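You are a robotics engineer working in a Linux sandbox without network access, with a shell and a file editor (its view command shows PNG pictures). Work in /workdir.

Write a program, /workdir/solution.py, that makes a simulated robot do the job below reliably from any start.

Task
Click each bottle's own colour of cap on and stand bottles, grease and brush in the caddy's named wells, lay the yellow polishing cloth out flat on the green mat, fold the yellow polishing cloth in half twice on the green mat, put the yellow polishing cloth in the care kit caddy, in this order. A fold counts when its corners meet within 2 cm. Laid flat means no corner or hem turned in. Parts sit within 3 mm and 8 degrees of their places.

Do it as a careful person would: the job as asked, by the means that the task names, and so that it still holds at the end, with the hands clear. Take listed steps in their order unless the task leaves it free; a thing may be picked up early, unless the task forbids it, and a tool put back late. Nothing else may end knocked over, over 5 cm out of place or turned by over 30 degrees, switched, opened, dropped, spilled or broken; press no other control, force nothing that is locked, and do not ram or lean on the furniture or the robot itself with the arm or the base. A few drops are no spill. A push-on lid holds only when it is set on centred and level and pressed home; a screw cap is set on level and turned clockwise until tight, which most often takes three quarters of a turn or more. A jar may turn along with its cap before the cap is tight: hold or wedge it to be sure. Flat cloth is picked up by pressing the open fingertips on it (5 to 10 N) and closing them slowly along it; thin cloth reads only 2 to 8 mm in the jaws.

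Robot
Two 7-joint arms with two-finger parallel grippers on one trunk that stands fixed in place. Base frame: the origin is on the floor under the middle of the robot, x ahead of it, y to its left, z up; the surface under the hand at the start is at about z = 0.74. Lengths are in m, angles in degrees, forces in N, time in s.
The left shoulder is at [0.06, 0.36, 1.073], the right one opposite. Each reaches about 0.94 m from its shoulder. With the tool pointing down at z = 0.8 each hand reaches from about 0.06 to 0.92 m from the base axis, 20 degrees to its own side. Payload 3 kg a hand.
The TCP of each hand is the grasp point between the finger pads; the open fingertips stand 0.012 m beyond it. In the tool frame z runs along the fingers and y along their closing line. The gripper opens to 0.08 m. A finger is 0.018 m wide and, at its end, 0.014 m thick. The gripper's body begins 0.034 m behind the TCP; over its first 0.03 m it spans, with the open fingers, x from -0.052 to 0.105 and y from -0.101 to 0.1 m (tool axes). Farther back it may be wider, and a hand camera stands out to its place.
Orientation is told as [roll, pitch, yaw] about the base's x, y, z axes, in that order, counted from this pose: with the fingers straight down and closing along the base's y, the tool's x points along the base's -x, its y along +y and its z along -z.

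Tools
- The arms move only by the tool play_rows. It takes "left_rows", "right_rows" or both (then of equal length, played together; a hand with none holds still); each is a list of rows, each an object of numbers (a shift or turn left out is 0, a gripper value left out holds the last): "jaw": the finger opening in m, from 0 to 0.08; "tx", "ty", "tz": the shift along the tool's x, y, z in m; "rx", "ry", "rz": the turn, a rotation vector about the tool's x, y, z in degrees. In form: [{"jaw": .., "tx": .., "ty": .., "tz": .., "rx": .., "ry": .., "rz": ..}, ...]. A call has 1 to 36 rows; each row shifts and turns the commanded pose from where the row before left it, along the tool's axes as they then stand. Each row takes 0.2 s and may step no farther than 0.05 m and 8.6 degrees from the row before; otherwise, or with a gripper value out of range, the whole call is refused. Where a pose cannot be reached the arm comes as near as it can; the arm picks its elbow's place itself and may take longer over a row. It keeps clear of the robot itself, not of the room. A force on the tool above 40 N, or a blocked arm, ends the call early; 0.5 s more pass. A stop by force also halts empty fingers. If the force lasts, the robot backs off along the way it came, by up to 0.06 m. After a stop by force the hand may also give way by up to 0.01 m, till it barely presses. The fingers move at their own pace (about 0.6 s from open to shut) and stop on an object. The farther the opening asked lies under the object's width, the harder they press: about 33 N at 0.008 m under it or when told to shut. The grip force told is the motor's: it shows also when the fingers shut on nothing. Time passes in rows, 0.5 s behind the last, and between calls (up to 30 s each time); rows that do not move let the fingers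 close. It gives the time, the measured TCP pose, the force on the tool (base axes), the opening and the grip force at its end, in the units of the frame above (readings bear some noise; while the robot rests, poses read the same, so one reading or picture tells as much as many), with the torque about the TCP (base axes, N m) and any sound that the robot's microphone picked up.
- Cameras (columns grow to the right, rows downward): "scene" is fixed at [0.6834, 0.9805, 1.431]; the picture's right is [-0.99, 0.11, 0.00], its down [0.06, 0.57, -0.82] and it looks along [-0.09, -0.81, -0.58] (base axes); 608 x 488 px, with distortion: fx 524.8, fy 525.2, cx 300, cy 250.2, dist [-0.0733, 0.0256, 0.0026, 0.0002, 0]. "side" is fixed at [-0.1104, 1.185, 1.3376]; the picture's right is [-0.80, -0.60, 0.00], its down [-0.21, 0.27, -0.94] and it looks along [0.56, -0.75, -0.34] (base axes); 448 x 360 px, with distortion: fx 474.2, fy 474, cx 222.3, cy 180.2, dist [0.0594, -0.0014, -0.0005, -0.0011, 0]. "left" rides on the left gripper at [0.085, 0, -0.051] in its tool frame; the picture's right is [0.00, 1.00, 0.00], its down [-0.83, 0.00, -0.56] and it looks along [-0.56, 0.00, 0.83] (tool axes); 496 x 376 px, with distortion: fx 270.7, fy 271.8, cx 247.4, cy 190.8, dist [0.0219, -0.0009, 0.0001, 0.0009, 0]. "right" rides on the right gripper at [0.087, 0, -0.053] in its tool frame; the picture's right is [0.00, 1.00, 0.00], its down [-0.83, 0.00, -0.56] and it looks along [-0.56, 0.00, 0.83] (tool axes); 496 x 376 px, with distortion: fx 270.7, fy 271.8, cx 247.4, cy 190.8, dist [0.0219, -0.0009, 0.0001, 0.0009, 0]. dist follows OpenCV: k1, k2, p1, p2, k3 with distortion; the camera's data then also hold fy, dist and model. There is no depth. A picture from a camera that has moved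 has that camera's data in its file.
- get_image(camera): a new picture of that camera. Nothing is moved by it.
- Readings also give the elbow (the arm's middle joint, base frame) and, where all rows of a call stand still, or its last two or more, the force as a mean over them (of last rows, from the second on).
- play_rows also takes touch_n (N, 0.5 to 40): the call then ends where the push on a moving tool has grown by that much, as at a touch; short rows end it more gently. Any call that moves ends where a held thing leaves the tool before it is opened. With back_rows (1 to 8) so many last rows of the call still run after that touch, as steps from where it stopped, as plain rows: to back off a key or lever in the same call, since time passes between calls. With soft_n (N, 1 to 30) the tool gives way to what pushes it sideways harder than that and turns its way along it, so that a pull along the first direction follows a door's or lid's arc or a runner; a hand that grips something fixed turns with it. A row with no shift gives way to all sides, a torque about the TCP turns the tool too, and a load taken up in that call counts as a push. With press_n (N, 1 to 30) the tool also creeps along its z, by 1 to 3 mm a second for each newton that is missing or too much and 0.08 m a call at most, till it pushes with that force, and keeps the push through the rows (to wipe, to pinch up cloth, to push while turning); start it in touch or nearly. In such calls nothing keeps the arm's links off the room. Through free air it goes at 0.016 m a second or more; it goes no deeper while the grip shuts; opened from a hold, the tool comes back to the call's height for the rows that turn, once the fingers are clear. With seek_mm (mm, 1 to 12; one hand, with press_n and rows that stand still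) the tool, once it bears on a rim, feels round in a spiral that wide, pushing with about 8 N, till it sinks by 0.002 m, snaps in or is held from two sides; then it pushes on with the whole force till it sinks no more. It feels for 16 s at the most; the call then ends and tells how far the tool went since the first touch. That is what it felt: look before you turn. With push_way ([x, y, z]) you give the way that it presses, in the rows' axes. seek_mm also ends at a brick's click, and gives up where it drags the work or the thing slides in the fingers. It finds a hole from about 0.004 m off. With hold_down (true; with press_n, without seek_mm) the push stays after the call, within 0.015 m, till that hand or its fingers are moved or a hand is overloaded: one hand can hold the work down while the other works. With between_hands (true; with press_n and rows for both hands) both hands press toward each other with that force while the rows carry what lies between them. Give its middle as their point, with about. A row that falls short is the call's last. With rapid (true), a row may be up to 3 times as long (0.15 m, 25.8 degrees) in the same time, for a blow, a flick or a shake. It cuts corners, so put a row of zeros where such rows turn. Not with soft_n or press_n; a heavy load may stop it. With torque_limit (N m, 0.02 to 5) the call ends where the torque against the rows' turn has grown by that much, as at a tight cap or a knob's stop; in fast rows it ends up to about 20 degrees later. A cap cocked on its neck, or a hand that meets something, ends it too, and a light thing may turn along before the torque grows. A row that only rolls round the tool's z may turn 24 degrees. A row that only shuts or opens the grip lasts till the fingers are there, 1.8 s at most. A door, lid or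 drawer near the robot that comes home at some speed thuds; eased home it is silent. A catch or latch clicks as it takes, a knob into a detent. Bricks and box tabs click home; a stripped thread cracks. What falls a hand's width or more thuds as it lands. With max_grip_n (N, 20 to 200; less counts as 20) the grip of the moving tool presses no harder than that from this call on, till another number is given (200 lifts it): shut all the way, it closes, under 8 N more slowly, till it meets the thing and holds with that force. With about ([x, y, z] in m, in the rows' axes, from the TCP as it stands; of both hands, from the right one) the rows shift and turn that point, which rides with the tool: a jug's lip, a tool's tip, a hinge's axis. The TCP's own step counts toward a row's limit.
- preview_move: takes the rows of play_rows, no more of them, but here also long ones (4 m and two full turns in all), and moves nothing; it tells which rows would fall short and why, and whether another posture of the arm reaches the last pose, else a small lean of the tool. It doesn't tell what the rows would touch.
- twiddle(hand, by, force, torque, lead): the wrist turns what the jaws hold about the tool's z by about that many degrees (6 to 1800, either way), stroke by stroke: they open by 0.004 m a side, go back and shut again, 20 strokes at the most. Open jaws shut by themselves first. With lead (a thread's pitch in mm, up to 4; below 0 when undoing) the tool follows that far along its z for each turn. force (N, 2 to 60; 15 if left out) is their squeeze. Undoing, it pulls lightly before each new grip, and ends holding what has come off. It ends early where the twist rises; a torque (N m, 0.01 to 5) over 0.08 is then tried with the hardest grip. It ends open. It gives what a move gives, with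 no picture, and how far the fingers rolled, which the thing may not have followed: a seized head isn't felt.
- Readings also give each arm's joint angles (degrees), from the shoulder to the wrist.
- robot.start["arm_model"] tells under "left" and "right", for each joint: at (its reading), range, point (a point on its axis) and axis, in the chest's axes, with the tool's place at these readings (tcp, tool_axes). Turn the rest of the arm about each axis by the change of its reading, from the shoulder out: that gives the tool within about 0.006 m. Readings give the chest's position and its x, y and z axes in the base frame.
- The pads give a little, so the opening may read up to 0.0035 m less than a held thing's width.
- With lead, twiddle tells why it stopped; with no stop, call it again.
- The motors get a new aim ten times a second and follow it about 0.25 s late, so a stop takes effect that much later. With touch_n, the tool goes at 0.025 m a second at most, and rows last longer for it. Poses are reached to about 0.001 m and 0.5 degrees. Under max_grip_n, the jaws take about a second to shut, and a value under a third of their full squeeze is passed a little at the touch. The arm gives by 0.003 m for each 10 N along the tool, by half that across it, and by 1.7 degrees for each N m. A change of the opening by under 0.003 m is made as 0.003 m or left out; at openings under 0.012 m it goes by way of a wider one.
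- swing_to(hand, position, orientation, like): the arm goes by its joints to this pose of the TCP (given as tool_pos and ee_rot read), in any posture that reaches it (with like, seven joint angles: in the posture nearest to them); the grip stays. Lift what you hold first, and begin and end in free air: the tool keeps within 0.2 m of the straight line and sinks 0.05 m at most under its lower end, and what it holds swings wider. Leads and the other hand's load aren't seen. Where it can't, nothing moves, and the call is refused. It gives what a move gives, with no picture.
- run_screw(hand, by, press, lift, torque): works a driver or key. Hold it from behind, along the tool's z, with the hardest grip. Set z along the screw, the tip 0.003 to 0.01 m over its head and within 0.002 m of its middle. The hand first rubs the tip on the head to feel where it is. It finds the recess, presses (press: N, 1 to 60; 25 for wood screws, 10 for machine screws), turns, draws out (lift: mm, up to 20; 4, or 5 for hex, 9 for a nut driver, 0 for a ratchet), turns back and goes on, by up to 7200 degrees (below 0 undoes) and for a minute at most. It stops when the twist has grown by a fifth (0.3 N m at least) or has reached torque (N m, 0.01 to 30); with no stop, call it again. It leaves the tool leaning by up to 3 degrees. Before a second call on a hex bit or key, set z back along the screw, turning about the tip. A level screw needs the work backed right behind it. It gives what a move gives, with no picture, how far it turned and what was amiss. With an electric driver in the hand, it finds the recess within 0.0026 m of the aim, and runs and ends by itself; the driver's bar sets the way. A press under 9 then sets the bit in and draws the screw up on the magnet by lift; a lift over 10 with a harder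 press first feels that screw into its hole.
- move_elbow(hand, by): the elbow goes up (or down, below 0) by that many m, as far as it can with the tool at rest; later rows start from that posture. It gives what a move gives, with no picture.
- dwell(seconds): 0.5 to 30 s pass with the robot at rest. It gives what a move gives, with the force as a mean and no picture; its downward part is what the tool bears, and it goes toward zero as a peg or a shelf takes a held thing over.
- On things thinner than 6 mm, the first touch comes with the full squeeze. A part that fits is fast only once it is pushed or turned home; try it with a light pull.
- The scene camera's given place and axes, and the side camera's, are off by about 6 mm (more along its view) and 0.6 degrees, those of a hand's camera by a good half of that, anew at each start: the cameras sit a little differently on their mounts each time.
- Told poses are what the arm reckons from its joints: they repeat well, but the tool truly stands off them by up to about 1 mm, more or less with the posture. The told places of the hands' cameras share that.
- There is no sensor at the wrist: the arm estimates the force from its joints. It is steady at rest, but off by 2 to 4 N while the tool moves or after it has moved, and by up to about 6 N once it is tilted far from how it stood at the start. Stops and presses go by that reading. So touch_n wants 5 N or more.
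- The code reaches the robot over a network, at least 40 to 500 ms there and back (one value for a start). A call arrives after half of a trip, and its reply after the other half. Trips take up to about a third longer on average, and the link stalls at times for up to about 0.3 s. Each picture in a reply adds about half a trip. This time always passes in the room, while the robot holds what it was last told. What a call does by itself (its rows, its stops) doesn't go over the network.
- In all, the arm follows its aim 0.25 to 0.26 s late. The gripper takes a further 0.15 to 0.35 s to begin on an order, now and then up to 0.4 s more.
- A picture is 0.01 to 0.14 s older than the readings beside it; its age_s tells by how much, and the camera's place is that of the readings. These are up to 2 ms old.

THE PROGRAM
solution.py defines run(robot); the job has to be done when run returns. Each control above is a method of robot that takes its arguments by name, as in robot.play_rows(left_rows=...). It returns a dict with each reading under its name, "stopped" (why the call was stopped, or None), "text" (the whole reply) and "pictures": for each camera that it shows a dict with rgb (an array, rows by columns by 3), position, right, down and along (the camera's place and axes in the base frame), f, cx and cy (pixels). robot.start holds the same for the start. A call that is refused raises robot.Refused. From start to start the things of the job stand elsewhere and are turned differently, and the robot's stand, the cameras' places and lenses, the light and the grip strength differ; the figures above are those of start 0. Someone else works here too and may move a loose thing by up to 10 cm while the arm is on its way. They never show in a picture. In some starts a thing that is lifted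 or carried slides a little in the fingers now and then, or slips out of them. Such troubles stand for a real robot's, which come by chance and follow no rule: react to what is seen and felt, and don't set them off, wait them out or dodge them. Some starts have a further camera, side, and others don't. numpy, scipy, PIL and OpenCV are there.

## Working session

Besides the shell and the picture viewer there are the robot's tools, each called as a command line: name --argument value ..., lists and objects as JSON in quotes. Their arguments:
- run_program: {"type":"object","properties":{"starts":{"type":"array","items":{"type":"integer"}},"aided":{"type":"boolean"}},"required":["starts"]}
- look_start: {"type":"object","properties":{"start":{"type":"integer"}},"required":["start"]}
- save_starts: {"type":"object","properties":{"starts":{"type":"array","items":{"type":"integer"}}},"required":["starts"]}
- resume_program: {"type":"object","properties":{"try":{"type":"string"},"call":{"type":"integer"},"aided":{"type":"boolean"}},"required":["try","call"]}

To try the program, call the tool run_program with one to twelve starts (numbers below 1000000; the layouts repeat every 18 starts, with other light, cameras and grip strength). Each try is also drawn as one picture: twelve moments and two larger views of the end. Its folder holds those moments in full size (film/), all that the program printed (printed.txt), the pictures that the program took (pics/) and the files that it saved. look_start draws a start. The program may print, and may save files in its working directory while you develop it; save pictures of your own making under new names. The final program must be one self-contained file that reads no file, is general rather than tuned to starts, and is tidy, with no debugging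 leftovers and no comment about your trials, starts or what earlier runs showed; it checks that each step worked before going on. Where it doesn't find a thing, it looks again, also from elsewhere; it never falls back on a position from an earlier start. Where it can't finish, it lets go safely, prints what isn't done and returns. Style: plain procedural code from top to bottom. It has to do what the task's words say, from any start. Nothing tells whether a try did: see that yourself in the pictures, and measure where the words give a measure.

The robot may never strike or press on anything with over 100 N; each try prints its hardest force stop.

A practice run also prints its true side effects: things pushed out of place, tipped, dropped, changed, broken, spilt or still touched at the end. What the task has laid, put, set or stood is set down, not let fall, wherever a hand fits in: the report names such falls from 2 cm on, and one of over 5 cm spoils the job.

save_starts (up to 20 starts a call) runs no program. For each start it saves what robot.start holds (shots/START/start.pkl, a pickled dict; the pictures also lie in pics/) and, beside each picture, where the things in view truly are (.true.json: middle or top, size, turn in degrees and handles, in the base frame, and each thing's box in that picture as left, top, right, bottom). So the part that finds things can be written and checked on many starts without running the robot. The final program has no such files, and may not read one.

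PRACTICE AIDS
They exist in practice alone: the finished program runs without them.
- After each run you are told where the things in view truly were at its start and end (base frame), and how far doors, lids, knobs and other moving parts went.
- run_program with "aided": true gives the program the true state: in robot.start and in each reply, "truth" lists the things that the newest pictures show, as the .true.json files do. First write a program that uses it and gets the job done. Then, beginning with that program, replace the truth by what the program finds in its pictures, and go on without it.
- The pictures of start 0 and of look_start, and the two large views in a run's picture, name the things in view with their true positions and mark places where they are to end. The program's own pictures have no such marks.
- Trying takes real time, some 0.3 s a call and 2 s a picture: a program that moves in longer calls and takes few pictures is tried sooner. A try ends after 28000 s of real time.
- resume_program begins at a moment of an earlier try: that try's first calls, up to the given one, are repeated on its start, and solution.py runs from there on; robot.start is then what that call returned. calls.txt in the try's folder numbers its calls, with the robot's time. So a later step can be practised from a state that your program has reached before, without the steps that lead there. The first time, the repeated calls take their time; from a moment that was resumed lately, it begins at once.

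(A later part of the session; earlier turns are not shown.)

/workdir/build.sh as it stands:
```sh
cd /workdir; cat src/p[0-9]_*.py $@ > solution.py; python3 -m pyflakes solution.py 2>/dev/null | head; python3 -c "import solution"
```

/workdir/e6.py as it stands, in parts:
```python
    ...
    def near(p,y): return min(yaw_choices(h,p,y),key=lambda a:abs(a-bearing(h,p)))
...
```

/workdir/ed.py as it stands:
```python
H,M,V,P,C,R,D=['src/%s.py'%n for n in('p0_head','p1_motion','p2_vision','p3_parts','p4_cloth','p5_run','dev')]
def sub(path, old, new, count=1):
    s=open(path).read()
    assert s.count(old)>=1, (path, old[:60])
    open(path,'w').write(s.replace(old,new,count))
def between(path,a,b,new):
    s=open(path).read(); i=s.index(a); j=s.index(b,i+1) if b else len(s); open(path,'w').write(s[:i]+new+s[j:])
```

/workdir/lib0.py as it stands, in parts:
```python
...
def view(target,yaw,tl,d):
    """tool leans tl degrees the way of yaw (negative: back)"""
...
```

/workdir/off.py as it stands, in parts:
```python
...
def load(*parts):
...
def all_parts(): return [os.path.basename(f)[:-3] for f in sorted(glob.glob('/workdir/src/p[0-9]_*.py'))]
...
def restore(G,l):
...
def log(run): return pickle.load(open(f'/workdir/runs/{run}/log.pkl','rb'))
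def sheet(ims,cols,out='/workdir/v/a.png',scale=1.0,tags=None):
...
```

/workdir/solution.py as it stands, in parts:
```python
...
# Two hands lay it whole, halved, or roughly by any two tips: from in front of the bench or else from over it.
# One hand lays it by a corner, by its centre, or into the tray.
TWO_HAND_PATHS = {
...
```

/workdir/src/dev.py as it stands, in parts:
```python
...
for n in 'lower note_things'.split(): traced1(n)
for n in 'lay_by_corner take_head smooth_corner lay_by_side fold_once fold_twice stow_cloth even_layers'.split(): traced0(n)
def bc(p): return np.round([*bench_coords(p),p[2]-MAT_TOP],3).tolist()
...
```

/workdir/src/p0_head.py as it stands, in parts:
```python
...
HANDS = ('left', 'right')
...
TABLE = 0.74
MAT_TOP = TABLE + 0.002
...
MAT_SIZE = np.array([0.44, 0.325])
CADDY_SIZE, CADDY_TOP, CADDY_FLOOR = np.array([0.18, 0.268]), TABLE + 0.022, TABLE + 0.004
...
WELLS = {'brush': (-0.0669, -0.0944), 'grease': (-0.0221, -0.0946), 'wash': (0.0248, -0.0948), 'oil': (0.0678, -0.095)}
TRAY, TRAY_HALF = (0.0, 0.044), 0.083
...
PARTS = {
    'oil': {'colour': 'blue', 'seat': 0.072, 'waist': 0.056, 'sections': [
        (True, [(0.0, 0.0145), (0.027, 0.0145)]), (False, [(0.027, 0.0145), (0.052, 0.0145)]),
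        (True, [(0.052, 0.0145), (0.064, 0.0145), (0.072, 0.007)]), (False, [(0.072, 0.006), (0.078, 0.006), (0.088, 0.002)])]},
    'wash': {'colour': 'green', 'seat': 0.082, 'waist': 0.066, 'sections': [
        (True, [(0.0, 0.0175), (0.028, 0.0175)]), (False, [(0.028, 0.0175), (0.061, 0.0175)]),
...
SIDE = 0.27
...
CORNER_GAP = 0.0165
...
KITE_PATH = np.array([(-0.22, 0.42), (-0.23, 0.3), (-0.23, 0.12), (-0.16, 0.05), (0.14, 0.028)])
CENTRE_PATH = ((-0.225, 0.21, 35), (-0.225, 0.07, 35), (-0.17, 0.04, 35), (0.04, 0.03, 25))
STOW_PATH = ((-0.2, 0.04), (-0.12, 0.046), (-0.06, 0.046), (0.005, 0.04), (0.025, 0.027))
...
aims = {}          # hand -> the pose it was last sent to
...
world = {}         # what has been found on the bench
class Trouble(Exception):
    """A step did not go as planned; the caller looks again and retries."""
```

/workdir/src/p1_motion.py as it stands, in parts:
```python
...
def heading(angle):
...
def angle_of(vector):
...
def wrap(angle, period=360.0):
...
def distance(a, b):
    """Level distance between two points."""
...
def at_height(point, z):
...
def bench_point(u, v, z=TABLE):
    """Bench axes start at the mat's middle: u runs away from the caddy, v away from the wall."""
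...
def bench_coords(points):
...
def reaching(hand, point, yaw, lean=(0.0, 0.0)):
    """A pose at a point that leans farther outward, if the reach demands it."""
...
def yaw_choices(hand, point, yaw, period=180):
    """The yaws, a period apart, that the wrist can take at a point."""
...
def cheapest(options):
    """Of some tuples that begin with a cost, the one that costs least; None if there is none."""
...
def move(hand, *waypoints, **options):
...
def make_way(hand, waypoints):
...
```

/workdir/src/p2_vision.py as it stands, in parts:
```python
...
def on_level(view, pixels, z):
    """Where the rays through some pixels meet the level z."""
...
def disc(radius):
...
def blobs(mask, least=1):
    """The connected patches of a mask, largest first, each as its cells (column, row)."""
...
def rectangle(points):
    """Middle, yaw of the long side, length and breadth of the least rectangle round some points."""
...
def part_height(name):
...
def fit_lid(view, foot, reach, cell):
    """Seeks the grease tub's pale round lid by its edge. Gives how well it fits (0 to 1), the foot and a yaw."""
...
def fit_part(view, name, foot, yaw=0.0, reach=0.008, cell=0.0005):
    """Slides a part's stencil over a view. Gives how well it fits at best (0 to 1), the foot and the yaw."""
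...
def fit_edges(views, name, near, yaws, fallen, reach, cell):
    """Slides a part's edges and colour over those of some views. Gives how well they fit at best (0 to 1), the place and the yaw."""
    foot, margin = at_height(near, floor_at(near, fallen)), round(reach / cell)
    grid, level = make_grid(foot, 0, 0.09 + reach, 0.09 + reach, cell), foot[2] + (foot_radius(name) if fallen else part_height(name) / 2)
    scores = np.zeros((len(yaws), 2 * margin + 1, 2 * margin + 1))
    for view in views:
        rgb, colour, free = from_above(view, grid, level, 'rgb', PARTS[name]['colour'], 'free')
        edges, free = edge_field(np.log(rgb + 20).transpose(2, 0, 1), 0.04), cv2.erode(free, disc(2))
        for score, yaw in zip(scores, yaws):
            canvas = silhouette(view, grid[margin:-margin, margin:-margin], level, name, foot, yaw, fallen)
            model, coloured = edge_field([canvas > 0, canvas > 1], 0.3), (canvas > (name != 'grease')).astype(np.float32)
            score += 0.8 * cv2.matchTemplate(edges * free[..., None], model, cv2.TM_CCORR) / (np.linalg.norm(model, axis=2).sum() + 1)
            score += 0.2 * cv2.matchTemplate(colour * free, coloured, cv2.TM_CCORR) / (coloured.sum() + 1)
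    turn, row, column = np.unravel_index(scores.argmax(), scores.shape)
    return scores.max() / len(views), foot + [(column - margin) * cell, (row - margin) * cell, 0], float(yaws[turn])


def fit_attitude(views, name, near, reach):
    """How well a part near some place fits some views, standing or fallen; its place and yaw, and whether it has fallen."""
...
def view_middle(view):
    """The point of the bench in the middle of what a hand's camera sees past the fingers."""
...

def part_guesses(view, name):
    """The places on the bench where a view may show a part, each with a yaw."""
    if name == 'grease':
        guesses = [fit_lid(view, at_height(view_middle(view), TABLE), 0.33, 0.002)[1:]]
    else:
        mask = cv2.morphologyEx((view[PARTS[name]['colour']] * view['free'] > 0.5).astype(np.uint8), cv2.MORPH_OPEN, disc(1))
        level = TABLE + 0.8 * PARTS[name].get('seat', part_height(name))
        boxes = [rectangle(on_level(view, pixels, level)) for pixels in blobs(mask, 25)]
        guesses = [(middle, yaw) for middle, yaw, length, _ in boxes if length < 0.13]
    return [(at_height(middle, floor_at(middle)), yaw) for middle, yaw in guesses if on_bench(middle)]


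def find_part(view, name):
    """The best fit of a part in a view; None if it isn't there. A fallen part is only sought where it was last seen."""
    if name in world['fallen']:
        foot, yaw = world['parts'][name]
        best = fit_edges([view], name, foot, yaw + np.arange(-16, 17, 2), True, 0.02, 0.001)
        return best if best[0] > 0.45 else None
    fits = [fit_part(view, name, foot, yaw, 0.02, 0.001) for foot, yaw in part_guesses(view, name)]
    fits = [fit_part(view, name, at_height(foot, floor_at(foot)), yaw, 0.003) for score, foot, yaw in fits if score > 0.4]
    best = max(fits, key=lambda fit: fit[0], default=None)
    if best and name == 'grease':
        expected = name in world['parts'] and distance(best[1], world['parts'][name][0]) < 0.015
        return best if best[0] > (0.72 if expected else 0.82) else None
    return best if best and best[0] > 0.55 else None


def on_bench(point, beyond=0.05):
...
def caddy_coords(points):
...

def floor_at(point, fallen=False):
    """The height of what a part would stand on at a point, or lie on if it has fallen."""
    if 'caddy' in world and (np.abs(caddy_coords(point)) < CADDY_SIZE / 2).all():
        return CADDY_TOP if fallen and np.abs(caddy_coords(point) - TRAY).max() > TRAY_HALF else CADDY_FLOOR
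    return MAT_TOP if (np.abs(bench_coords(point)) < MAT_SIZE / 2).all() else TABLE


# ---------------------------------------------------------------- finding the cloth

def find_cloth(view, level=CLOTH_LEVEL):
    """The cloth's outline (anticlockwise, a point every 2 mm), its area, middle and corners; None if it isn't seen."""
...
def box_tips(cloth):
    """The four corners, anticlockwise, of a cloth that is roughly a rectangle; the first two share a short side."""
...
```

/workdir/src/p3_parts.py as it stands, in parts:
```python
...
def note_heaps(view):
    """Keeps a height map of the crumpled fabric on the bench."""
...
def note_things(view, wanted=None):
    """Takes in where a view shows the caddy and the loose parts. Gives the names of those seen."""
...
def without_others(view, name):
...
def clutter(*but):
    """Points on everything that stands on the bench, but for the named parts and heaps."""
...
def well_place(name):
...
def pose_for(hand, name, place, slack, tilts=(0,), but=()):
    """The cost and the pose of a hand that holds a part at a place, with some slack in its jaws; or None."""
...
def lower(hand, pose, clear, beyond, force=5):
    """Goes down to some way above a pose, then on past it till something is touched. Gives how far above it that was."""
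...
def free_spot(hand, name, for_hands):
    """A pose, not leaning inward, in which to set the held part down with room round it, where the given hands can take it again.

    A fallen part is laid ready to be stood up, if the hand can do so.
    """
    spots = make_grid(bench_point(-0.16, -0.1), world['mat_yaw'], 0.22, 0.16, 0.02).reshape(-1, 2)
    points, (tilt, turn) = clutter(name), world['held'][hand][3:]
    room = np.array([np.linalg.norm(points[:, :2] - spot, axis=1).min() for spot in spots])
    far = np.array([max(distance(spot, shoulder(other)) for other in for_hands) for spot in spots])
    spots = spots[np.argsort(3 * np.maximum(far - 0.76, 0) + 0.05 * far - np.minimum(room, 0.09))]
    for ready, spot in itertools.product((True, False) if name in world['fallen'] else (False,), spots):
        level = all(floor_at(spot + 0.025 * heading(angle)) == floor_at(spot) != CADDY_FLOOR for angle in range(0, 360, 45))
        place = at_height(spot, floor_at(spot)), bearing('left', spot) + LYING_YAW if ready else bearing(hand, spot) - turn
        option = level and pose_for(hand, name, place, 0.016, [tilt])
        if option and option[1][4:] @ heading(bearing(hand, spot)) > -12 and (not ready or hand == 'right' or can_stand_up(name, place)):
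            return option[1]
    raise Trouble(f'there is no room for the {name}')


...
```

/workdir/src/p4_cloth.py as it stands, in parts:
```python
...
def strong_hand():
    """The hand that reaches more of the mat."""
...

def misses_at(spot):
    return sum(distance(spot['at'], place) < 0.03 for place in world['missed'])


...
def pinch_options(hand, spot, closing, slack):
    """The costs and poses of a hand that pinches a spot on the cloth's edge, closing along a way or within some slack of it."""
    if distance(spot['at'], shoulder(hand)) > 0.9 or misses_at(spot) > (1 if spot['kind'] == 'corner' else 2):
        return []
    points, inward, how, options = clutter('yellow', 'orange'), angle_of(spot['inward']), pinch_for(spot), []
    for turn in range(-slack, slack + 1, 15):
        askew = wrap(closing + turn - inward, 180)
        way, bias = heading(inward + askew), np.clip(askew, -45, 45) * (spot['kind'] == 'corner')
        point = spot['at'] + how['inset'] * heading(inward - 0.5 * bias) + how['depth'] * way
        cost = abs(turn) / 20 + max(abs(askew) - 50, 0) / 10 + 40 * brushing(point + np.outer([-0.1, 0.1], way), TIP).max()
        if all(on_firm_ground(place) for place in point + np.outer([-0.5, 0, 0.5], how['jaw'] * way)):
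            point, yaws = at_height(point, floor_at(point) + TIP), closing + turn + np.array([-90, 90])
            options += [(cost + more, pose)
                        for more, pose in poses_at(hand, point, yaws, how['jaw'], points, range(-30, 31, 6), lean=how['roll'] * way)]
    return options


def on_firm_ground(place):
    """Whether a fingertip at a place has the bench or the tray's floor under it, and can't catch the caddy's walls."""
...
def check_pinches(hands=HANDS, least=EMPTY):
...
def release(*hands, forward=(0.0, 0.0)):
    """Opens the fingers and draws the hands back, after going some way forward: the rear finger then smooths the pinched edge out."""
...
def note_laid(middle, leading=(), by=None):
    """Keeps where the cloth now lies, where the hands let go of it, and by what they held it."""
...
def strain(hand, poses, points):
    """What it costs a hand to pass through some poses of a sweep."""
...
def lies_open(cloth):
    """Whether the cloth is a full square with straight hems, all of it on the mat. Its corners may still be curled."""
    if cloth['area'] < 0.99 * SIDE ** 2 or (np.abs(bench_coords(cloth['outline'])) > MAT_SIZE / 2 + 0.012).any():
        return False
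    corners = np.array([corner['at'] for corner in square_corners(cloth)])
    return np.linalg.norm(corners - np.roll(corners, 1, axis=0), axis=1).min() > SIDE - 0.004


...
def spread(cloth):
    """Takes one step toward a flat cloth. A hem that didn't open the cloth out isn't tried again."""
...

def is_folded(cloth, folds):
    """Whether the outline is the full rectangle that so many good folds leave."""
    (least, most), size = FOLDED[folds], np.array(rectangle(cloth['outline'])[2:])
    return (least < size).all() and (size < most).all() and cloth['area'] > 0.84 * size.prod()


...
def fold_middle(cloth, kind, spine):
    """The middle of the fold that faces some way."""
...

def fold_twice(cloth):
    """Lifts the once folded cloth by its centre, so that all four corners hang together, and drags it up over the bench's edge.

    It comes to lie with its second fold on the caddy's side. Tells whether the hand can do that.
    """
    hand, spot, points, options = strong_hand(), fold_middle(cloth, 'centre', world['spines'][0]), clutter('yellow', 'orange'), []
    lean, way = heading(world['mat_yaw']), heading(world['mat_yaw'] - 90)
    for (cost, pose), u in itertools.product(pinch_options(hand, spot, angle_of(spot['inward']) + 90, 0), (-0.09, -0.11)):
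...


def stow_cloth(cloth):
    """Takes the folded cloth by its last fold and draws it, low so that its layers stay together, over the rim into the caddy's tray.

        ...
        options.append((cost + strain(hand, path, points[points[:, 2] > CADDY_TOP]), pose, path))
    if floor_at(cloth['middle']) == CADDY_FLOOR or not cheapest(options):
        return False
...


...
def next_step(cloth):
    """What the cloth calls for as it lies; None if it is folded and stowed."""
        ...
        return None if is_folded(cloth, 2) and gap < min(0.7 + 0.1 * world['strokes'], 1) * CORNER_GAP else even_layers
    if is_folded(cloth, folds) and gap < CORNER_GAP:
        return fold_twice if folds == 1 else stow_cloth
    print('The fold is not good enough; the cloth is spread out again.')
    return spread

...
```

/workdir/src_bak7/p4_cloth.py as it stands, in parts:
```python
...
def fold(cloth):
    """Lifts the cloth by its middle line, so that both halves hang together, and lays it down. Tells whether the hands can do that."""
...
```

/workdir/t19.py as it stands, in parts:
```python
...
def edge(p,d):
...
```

```bash
cd /workdir && cp -r src src_bak15 && cat > e1.py <<'E'
from ed import *
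# T-shirt guard
sub(C,'''def misses_at(spot):''','''def shirt_gap(places):
    """How near some places lie to the T-shirt."""
    shirt = world['heap_grid'][world['heaps']['orange'] > 0]
    return np.linalg.norm(shirt[:, None] - places, axis=2).min(initial=1.0)


def misses_at(spot):''')
sub(C,'''        if all(on_firm_ground(place) for place in point + np.outer([-0.5, 0, 0.5], how['jaw'] * way)):
''','''        room = shirt_gap(point + np.outer([-0.5, 0.5], (how['jaw'] + 0.014) * way))
        if room > 0.016 and all(on_firm_ground(place) for place in point + np.outer([-0.5, 0, 0.5], how['jaw'] * way)):
''')
sub(C,'''            options += [(cost + more, pose)
''','''            options += [(cost + more + 200 * max(0.03 - room, 0), pose)
''')
sub(C,"MAT_SIZE / 2 + 0.012).any()","MAT_SIZE / 2 + 0.016).any()")
# hang again
between(C,'def fold_twice(cloth):','def stow_cloth(cloth):','''def drag_by_centre(spot, pinches, trailing, leaning):
    """Lifts the folded cloth by its centre, so that all four corners hang together, and drags it up over the bench's edge.

    On the way the spot's inward direction is turned to a trailing one. Tells whether the hand can do that after one of some pinches.
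    """
    hand, points, options = strong_hand(), clutter('yellow', 'orange'), []
    lean, way = heading(world['mat_yaw']), heading(world['mat_yaw'] - 90)
    for (cost, pose), u in itertools.product(pinches, (-0.09, -0.11)):
        for yaw in yaw_choices(hand, bench_point(u, 0.0), pose[3] + trailing - angle_of(spot['inward']), 360):
            path = [reaching(hand, bench_point(u, -along, MAT_TOP + up), yaw, leaning * share * lean) for along, up, share in CENTRE_PATH]
            options.append((cost + abs(yaw - pose[3]) / 200 + strain(hand, path, points), pose, path))
    if not cheapest(options):
        return False
    _, pose, path = cheapest(options)
    make_way(hand, [pose, *path])
    pinch({hand: pose}, {hand: spot})
    move(hand, reaching(hand, at_height(aims[hand], path[0][2]), aims[hand][3], -leaning * spot['inward']), step=0.012)
    move(hand, path[0], step=0.025, rest=5)
    move(hand, *path[1:], step=0.012)
    check_pinches([hand])
    release(hand, forward=0.025 * way)
    note_laid(path[-1][:2] - 0.07 * way)
    world['spines'] = [angle_of(way + lean), angle_of(way - lean)]
    return True


def fold_twice(cloth):
    """Hangs the once folded cloth by the middle of its fold. It comes to lie with its second fold on the caddy's side."""
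    world['strokes'], spot = 0, fold_middle(cloth, 'centre', world['spines'][0])
    pinches = [(cost + abs(pose[4:] @ spot['inward'] - 18) / 4, pose)
               for cost, pose in pinch_options(strong_hand(), spot, angle_of(spot['inward']) + 90, 0)]
    return drag_by_centre(spot, pinches, world['mat_yaw'] + 180, 35)


def hang_again(cloth):
    """Hangs the twice folded cloth by the tip where its folds meet, to let its layers settle."""
    world['strokes'] += 1
    spot = min(box_tips(cloth), key=lambda tip: tip['inward'] @ sum(map(heading, world['spines'])))
    return drag_by_centre(spot, pinch_options(strong_hand(), spot, angle_of(spot['inward']), 15), world['mat_yaw'] + 90, 0)


''')
sub(H,"CENTRE_PATH = ((-0.225, 0.21, 35), (-0.225, 0.07, 35), (-0.17, 0.04, 35), (0.04, 0.03, 25))","CENTRE_PATH = ((-0.225, 0.21, 1.0), (-0.225, 0.07, 1.0), (-0.17, 0.04, 1.0), (0.04, 0.03, 0.71))")
sub(C,'''def is_folded(cloth, folds):
    """Whether the outline is the full rectangle that so many good folds leave."""''','''def is_folded(cloth, folds, fill=0.84):
    """Whether the outline is the rectangle that so many good folds leave, and fills a share of it."""''')
sub(C,"cloth['area'] > 0.84 * size.prod()","cloth['area'] > fill * size.prod()")
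sub(C,'''    if is_folded(cloth, folds) and gap < CORNER_GAP:
        return fold_twice if folds == 1 else stow_cloth
''','''    if folds == 1 and is_folded(cloth, 1):
        return fold_twice
    if folds == 2 and is_folded(cloth, 2, 0.93) and gap < CORNER_GAP:
        return stow_cloth
    if folds == 2 and world['strokes'] < 2 and rectangle(cloth['outline'])[2] < 0.65 * SIDE and cloth['area'] > 0.24 * SIDE ** 2:
        return hang_again
''')
# parts on the caddy's top
between(V,'def floor_at(point, fallen=False):','\n\n# ---------------------------------------------------------------- finding the cloth','''def floor_at(point, fallen=False):
    """The height of what a part would stand on at a point, or lie on if it has fallen."""
    if 'caddy' in world and (np.abs(caddy_coords(point)) < CADDY_SIZE / 2).all():
        in_well = not fallen and min(distance(caddy_coords(point), well) for well in WELLS.values()) < 0.006
        return CADDY_FLOOR if in_well or np.abs(caddy_coords(point) - TRAY).max() < TRAY_HALF else CADDY_TOP
    return MAT_TOP if (np.abs(bench_coords(point)) < MAT_SIZE / 2).all() else TABLE
''')
sub(V,"return [(at_height(middle, floor_at(middle)), yaw) for middle, yaw in guesses if on_bench(middle)]","return [(at_height(middle, min(floor_at(middle), CADDY_FLOOR)), yaw) for middle, yaw in guesses if on_bench(middle)]")
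sub(V,'''    fits = [fit_part(view, name, at_height(foot, floor_at(foot)), yaw, 0.003) for score, foot, yaw in fits if score > 0.4]
''','''    fits = [fit_part(view, name, at_height(foot, floor_at(foot)), yaw, 0.015 if floor_at(foot) == CADDY_TOP else 0.003)
            for score, foot, yaw in fits if score > 0.4]
''')
sub(P,"== floor_at(spot) != CADDY_FLOOR for","== floor_at(spot) < CADDY_FLOOR for")
sub(C,"if floor_at(cloth['middle']) == CADDY_FLOOR or","if floor_at(cloth['middle']) >= CADDY_FLOOR or")
sub(D,"fold_twice stow_cloth","fold_twice hang_again stow_cloth")
E
PYTHONPATH=. python3 e1.py && cat > t79.py <<'E'
from off import *
G=load(*all_parts()); globals().update(G)
L=log('074_start85')
for k in range(20,min(len(L),40)):
    if L[k]['cam'] not in HANDS: continue
    v=restore(G,L[k]); f=find_part(v,'grease'); t=[t for t in L[k]['truth'] or [] if 'grease' in t['name'].lower() and 'well' not in t['name']]
    print(k,L[k]['by'][-3:],f and ('%.2f'%f[0],f[1].round(4)),t and (t[0].get('centre'),t[0].get('tilt')))
for run,k in (('074_start66',51),('074_start61',66),('074_start67',102),('074_start62',62),('074_start67',70),('074_start55',81)):
    L=log(run); v=restore(G,L[k]); cl=find_cloth(v); world['strokes']=0; world['eye']=v['at']
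    def pinch(poses,spots): print('   pinch',{h:(bench_coords(p).round(3),p[3:].round()) for h,p in poses.items()},'inward',[round(wrap(angle_of(s['inward'])-world['mat_yaw'])) for s in spots.values()]); raise Trouble('x')
    G['pinch']=pinch; G['make_way']=lambda h,p:print('   path',[(bench_coords(q).round(2).tolist(),q[3:].round().tolist()) for q in p[1:]])
    s=next_step(cl); print(run,k,s.__name__)
    try: print(s(cl))
    except Trouble: pass
for run,k in (('074_start69',46),('074_start62',44),('074_start62',48)):
    L=log(run); v=restore(G,L[k]); cl=find_cloth(v); note_heaps(v); print(run,k,world['laid by'])
    try: print(spread(cl))
    except Trouble as e: print(e)
E
python3 t79.py
```

```text
20 ['persist', 'g', 'stand_in_well'] None ([0.489, -0.241, 0.759], 0)
21 ['g', 'pick', 'aim_at'] ('0.84', array([ 0.4898, -0.2396,  0.74  ])) ([0.489, -0.241, 0.759], 0)
22 ['has_fallen', 'bench_views', 'look_at'] None ([0.375, -0.265, 0.781], 0)
23 ['has_fallen', 'bench_views', 'look_at'] None ([0.375, -0.265, 0.781], 0)
24 ['stand_up', 'has_fallen', 'look_at'] ('0.99', array([ 0.3752, -0.2649,  0.762 ])) ([0.375, -0.265, 0.781], 0)
25 ['stand_up', 'has_fallen', 'look_at'] ('0.99', array([ 0.3752, -0.2649,  0.762 ])) ([0.375, -0.265, 0.781], 0)
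26 ['search', 'bench_views', 'look_at'] None ([0.375, -0.265, 0.781], 0)
27 ['search', 'bench_views', 'look_at'] None ([0.375, -0.265, 0.781], 0)
28 ['search', 'bench_views', 'look_at'] None ([0.375, -0.265, 0.781], 0)
29 ['search', 'bench_views', 'look_at'] None ([0.375, -0.265, 0.781], 0)
30 ['search', 'bench_views', 'look_at'] ('0.83', array([ 0.381 , -0.2718,  0.744 ])) ([0.375, -0.265, 0.781], 0)
31 ['g', 'pick', 'aim_at'] None ([0.375, -0.265, 0.781], 0)
32 ['search', 'bench_views', 'look_at'] None ([0.375, -0.265, 0.781], 0)
33 ['search', 'bench_views', 'look_at'] None ([0.375, -0.265, 0.781], 0)
34 ['search', 'bench_views', 'look_at'] None ([0.375, -0.265, 0.781], 0)
35 ['search', 'bench_views', 'look_at'] None ([0.375, -0.265, 0.781], 0)
36 ['search', 'bench_views', 'look_at'] ('0.84', array([ 0.3808, -0.2716,  0.744 ])) ([0.375, -0.265, 0.781], 0)
37 ['g', 'pick', 'aim_at'] None ([0.375, -0.265, 0.781], 0)
38 ['search', 'bench_views', 'look_at'] None ([0.375, -0.265, 0.781], 0)
39 ['search', 'bench_views', 'look_at'] None ([0.375, -0.265, 0.781], 0)
074_start66 51 hang_again
   path [([-0.11, 0.22], [45.0, 0.0, 0.0]), ([-0.11, 0.22], [45.0, 0.0, 0.0]), ([-0.11, 0.17], [45.0, 0.0, 0.0]), ([-0.11, -0.04], [45.0, 0.0, 0.0])]
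   pinch {'left': (array([-0.079, -0.069]), array([56., -2.,  2.]))} inward [101]
074_start61 66 hang_again
   path [([-0.09, 0.23], [45.0, 0.0, 0.0]), ([-0.09, 0.23], [45.0, 0.0, 0.0]), ([-0.09, 0.17], [45.0, 0.0, 0.0]), ([-0.09, -0.04], [45.0, 0.0, 0.0])]
   pinch {'left': (array([-0.074, -0.071]), array([51., -2.,  2.]))} inward [96]
074_start67 102 hang_again
   path [([-0.09, 0.22], [0.0, 0.0, 0.0]), ([-0.09, 0.22], [0.0, 0.0, 0.0]), ([-0.09, 0.17], [0.0, 0.0, 0.0]), ([-0.09, -0.04], [0.0, 0.0, 0.0])]
   pinch {'right': (array([-0.079, -0.064]), array([ 3., -0.,  3.]))} inward [93]
074_start62 62 spread
   pinch {'left': (array([ 0.044, -0.113]), array([-123.,    7.,   17.])), 'right': (array([-0.201, -0.164]), array([27.,  4.,  5.]))} inward [136, 78]
074_start67 70 hang_again
   path [([-0.09, 0.22], [0.0, 0.0, 0.0]), ([-0.09, 0.22], [0.0, 0.0, 0.0]), ([-0.09, 0.17], [0.0, 0.0, 0.0]), ([-0.09, -0.04], [0.0, 0.0, 0.0])]
   pinch {'right': (array([-0.08 , -0.065]), array([ 1., -0.,  3.]))} inward [91]
074_start55 81 hang_again
   path [([-0.09, 0.23], [45.0, 0.0, 0.0]), ([-0.09, 0.23], [45.0, 0.0, 0.0]), ([-0.09, 0.17], [45.0, 0.0, 0.0]), ([-0.09, -0.04], [45.0, 0.0, 0.0])]
   pinch {'left': (array([-0.077, -0.071]), array([59., -3.,  2.]))} inward [104]
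074_start69 46 side
   pinch {'right': (array([-0.266, -0.022]), array([115.,   3.,   1.]))} inward [-20]
x
074_start62 44 side
   pinch {'left': (array([-0.223,  0.098]), array([-41.,   2.,   2.])), 'right': (array([-0.209, -0.16 ]), array([154.,   1.,   3.]))} inward [-40, 59]
x
074_start62 48 side
   pinch {'left': (array([-0.215,  0.099]), array([-44.,   2.,   2.])), 'right': (array([-0.215, -0.154]), array([136.,   2.,   2.]))} inward [-46, 56]
x
```

```bash
cd /workdir && cat > t80.py <<'E'
from off import *
G=load(*all_parts()); globals().update(G)
L=log('074_start85'); ims=[]
for k in (22,23,24,26,27,28,29,30,31):
    v=restore(G,L[k]); name='grease'
    T=np.array([0.375,-0.265,0.762])
    print(k,'true local',caddy_coords(T).round(3),'at truth %.2f'%fit_part(v,name,T,0,0.004)[0],end=' ')
    for foot,yaw in part_guesses(v,name):
        s,f,_=fit_part(v,name,foot,yaw,0.02,0.001); print('guess',caddy_coords(foot).round(3),foot[2],'%.2f'%s,caddy_coords(f).round(3),end=' ')
    print(); ims.append(v['rgb'])
sheet(ims,3,tags=(22,23,24,26,27,28,29,30,31))
E
python3 t80.py
```

```text
22 true local [ 0.022 -0.089] at truth 0.53 guess [0.058 0.076] 0.744 0.56 [0.063 0.094] 
23 true local [ 0.022 -0.089] at truth 0.62 guess [ 0.02  -0.079] 0.744 0.64 [ 0.02 -0.08] 
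24 true local [ 0.022 -0.089] at truth 0.99 guess [ 0.034 -0.087] 0.744 0.66 [ 0.032 -0.087] 
26 true local [ 0.022 -0.089] at truth 0.53 guess [0.062 0.097] 0.744 0.58 [0.063 0.098] 
27 true local [ 0.023 -0.088] at truth 0.65 guess [ 0.021 -0.079] 0.744 0.67 [ 0.021 -0.08 ] 
28 true local [ 0.023 -0.088] at truth 0.00 guess [ 0.622 -0.037] 0.742 0.50 [ 0.621 -0.039] 
29 true local [ 0.023 -0.088] at truth -0.00 guess [-0.031 -0.126] 0.744 0.63 [-0.03  -0.129] 
30 true local [ 0.023 -0.088] at truth 0.97 guess [ 0.03  -0.097] 0.744 0.84 [ 0.029 -0.095] 
31 true local [ 0.023 -0.089] at truth 0.95 guess [ 0.044 -0.12 ] 0.744 0.55 [ 0.057 -0.138] 
```

View /workdir/v/a.png

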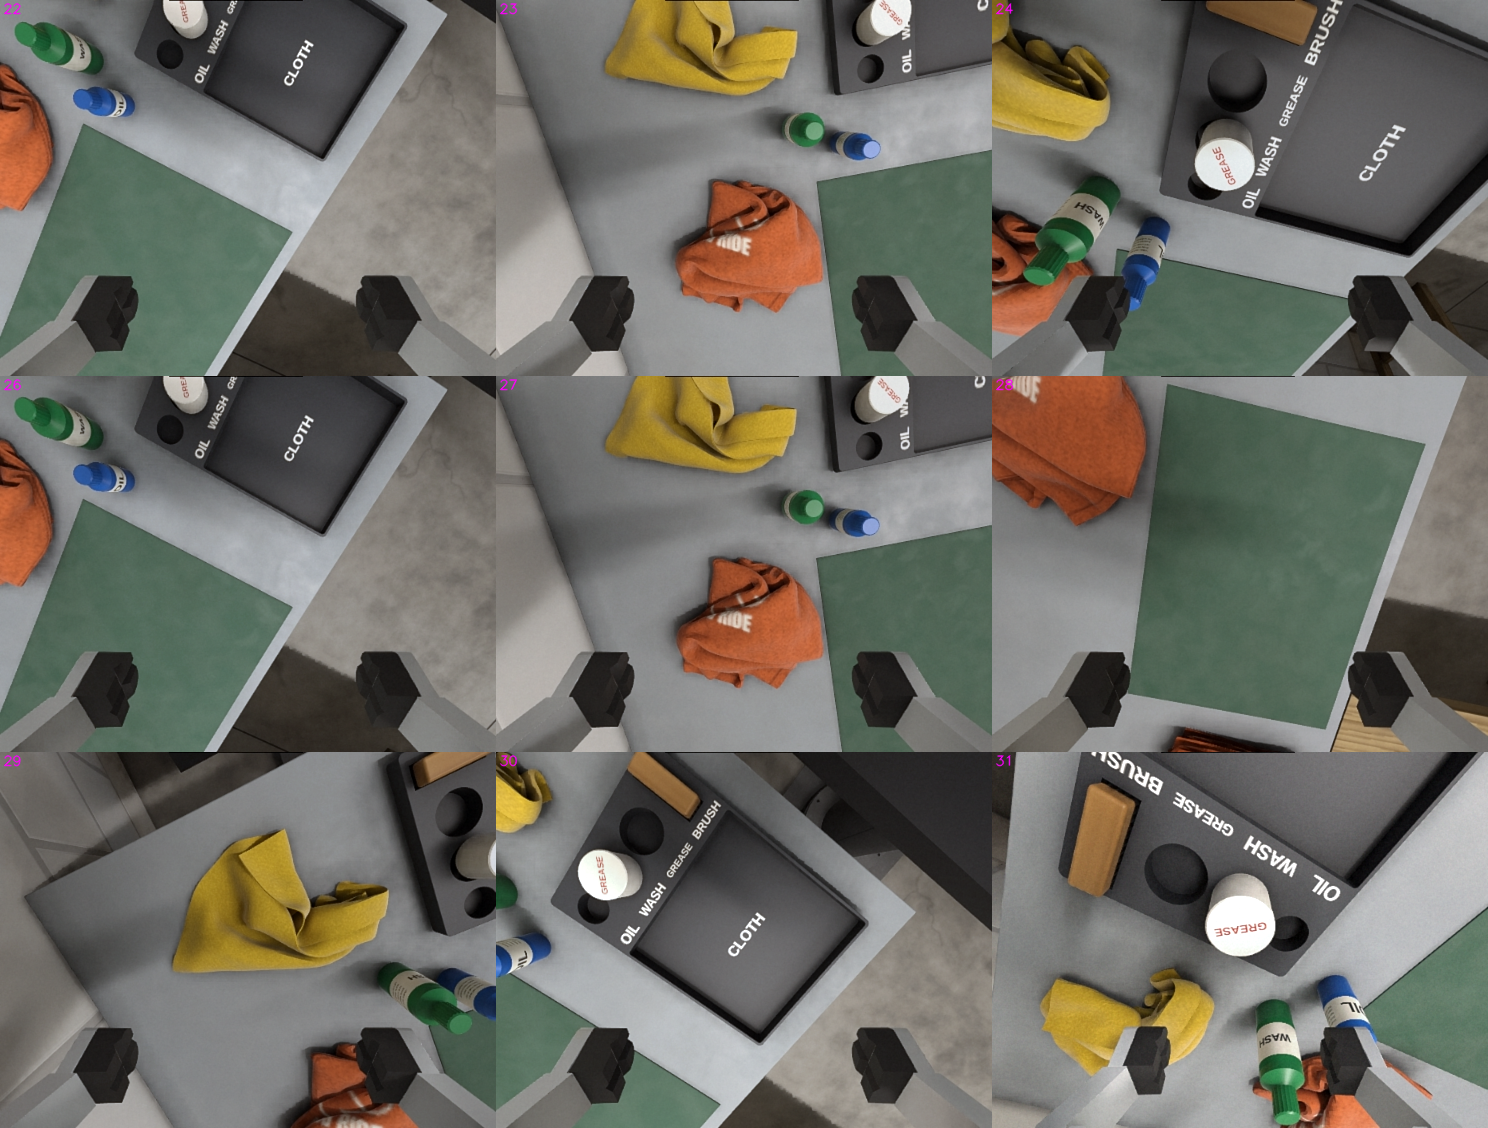

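```bash
cd /workdir && cat > e1.py <<'E'
from ed import *
between(V,'def floor_at(point, fallen=False):','\n\n# ---------------------------------------------------------------- finding the cloth','''def floor_at(point, on_top=False):
    """The height of what a part rests on at a point. Among the caddy's wells it may be down in one, or on top."""
    if 'caddy' in world and (np.abs(caddy_coords(point)) < CADDY_SIZE / 2).all():
        return CADDY_TOP if on_top and np.abs(caddy_coords(point) - TRAY).max() > TRAY_HALF else CADDY_FLOOR
    return MAT_TOP if (np.abs(bench_coords(point)) < MAT_SIZE / 2).all() else TABLE
''')
between(V,'def part_guesses(view, name):','def find_part(view, name):','''def places_on(view, name, floor):
    """Where a part that a view may show would be if it stood at some height, each place with a yaw."""
    if name == 'grease':
        return [fit_lid(view, at_height(view_middle(view), floor), 0.33, 0.002)[1:]]
    mask = cv2.morphologyEx((view[PARTS[name]['colour']] * view['free'] > 0.5).astype(np.uint8), cv2.MORPH_OPEN, disc(1))
    boxes = [rectangle(on_level(view, pixels, floor + 0.8 * PARTS[name].get('seat', part_height(name)))) for pixels in blobs(mask, 25)]
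    return [(middle, yaw) for middle, yaw, length, _ in boxes if length < 0.13]


def part_guesses(view, name):
    """The places on the bench, and on top of the caddy if it has been handled, where a view may show a part; each with a yaw."""
    guesses = [(at_height(place, floor_at(place)), yaw) for place, yaw in places_on(view, name, TABLE) if on_bench(place)]
    on_top = places_on(view, name, CADDY_TOP) if name == world['handled'] else []
    return [(at_height(place, CADDY_TOP), yaw) for place, yaw in on_top if floor_at(place, True) == CADDY_TOP] + guesses


''')
sub(V,'''    fits = [fit_part(view, name, at_height(foot, floor_at(foot)), yaw, 0.015 if floor_at(foot) == CADDY_TOP else 0.003)
            for score, foot, yaw in fits if score > 0.4]
''','''    fits = [fit_part(view, name, at_height(foot, floor_at(foot, foot[2] == CADDY_TOP)), yaw, 0.003)
            for score, foot, yaw in fits if score > 0.4]
''')
sub(V,"at_height(near, floor_at(near, fallen)), round","at_height(near, floor_at(near, fallen or near[2] == CADDY_TOP)), round")
sub(P,"== floor_at(spot) < CADDY_FLOOR for","== floor_at(spot) != CADDY_FLOOR for")
sub(C,"if floor_at(cloth['middle']) >= CADDY_FLOOR or","if floor_at(cloth['middle']) == CADDY_FLOOR or")
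E
PYTHONPATH=. python3 e1.py && cat > t79.py <<'E'
from off import *
G=load(*all_parts()); globals().update(G)
L=log('074_start85')
for k in range(20,34):
    if L[k]['cam'] not in HANDS: continue
    v=restore(G,L[k]); f=find_part(v,'grease')
    print(k,world['handled'],L[k]['by'][-3:],f and ('%.2f'%f[0],f[1].round(4)))
v=restore(G,L[31]); note_things(v,'grease'); print(world['parts']['grease'],[pose_for(h,'grease',world['parts']['grease'],0.016) for h in HANDS])
v=restore(G,L[23]); v=without_others(v,'grease'); fits=[fit_attitude([v],'grease',near,0.06) for near,_ in part_guesses(v,'grease')[:4]]; print(fits)
foot=max(fits,key=lambda f:f[0])[1]; vs=[without_others(restore(G,L[k]),'grease') for k in (24,25)]; print(fit_attitude(vs,'grease',foot,0.04))
# parts standing in their wells must keep the well's floor
for run in ('074_start54','074_start58','074_start67'):
    L=log(run)
    for k,l in enumerate(L):
        if l['by'][-1]=='stand_in_well':
            v=restore(G,l); n=world['handled']; world['stowed'].discard(n); f=find_part(v,n)
            print(run,k,n,f and ('%.2f'%f[0],f[1][2],round(1000*distance(f[1],well_place(n)[0]),1)))
E
python3 t79.py; cat t22.py | head -5
```

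```text
20 brush ['persist', 'g', 'stand_in_well'] None
21 brush ['g', 'pick', 'aim_at'] ('0.84', array([ 0.4898, -0.2396,  0.74  ]))
22 grease ['has_fallen', 'bench_views', 'look_at'] None
23 grease ['has_fallen', 'bench_views', 'look_at'] None
24 grease ['stand_up', 'has_fallen', 'look_at'] ('0.99', array([ 0.3752, -0.265 ,  0.762 ]))
25 grease ['stand_up', 'has_fallen', 'look_at'] ('0.99', array([ 0.3752, -0.265 ,  0.762 ]))
26 grease ['search', 'bench_views', 'look_at'] None
27 grease ['search', 'bench_views', 'look_at'] None
28 grease ['search', 'bench_views', 'look_at'] None
29 grease ['search', 'bench_views', 'look_at'] None
30 grease ['search', 'bench_views', 'look_at'] ('0.97', array([ 0.3754, -0.2647,  0.762 ]))
31 grease ['g', 'pick', 'aim_at'] ('0.95', array([ 0.3755, -0.264 ,  0.762 ]))
32 grease ['search', 'bench_views', 'look_at'] None
33 grease ['search', 'bench_views', 'look_at'] None
(array([ 0.37554901, -0.26402474,  0.762     ]), 0.0) [(np.float64(0.026403742799949302), array([  0.37554901,  -0.26402474,   0.7965    , -60.        ,
         0.        ,   0.        ])), (np.float64(0.11323119414293172), array([ 0.37554901, -0.26402474,  0.7965    , 20.        ,  0.        ,
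        0.        ]))]
[(np.float64(0.6592647880315781), array([ 0.37434082, -0.26451096,  0.762     ]), 0.0, False), (np.float64(0.6763783693313599), array([ 0.37119752, -0.25536281,  0.744     ]), 0.0, False)]
(np.float64(0.7022253200411797), array([ 0.38519752, -0.26236281,  0.744     ]), 0.0, False)
074_start54 17 brush ('0.89', np.float64(0.744), 0.2)
074_start54 33 grease ('0.99', np.float64(0.744), 0.8)
074_start54 37 wash ('0.87', np.float64(0.744), 1.5)
074_start54 41 oil ('0.79', np.float64(0.744), 1.1)
074_start58 17 brush ('0.88', np.float64(0.744), 0.9)
074_start58 21 grease ('0.99', np.float64(0.744), 0.6)
074_start58 25 wash ('0.86', np.float64(0.744), 1.3)
074_start58 30 oil ('0.79', np.float64(0.744), 0.9)
074_start67 17 brush ('0.89', np.float64(0.744), 1.2)
074_start67 21 grease ('0.98', np.float64(0.744), 0.5)
074_start67 25 wash ('0.86', np.float64(0.744), 0.4)
074_start67 29 oil ('0.77', np.float64(0.744), 0.9)
from dry import *
import sys
def sw(s): return 'base %s way %.0f line %.0f span %.3f L%s R%s'%(bench_coords(s['base']).round(3),s['way']-world['mat_yaw'],s['line']-world['mat_yaw'],s['span'],s['left'],s['right'])
_ps=G['plan_sweep']; LAST=[None]
def ps(*a,**k):
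```

```bash
cd /workdir && cat > e1.py <<'E'
from ed import *
sub(H,"# One hand lays it by a corner, by its centre, or into the tray.","# One hand lays it by a corner, by its centre (with a share of its lean), or into the tray.")
E
PYTHONPATH=. python3 e1.py && timeout 500 python3 t22.py AE 2>&1 | cut -c1-200 | tail -30; bash build.sh; python3 -m pyflakes solution.py 2>&1 | head; awk 'length>140' solution.py | head; wc solution.py
```

```text
  time 10.0
== E
     pinch ['r(-0.409,-0.210,0.785 y-32 l7)']
  laid l(-0.343,0.640,1.100 y15 l0) r(-0.160,-0.140,0.770 y15 l0) ['right']
     pinch ['l(-0.252,0.119,0.784 y-68 l3)']
     no plan
     plan base [-0.074  0.006] way -0 line -90 span 0.275 L[0. 0.] R[0. 0.] gap 0.107 lean [23, 0] 1.7s
  side l(0.022,0.153,0.900 y-90 l25) r(0.061,-0.131,0.900 y-90 l0) []
     pinch ['r(-0.207,-0.033,0.786 y-65 l3)']
  hem corner
     pinch ['l(-0.204,0.133,0.786 y-90 l3)', 'r(-0.204,-0.121,0.786 y90 l3)']
     no plan
     plan base [-0.074  0.018] way -0 line -90 span 0.255 L[0. 0.] R[180.   0.] gap 0.105 lean [22, 0] 1.9s
  relay True
  fold1 True 0
     pinch ['l(-0.075,0.143,0.786 y-90 l0)', 'r(-0.075,-0.107,0.786 y90 l0)']
     no plan
     plan base [-0.146  0.018] way -0 line -90 span 0.250 L[0. 0.] R[180.   0.] gap 0.100 lean [30, 30] 1.7s
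  fold2
     pinch ['r(-0.081,0.018,0.788 y0 l18)']
     r(-0.111,-0.065,0.900 y0 l25)
  stow [ -45. -135.]
     pinch ['r(-0.122,0.002,0.786 y135 l0)']
     r(-0.443,0.051,0.900 y90 l0)
  even
     l(-0.410,0.051,0.900 y-90 l0) r(-0.227,-0.308,1.100 y-15 l0) 1
  out of tray
     pinch ['r(-0.464,0.097,0.788 y45 l0)']
     l(-0.410,0.542,1.100 y0 l0) r(-0.160,-0.140,0.770 y15 l0) {'right'}
  time 14.2
python3.13: No module named pyflakes
  2066  13899 108758 solution.py
```

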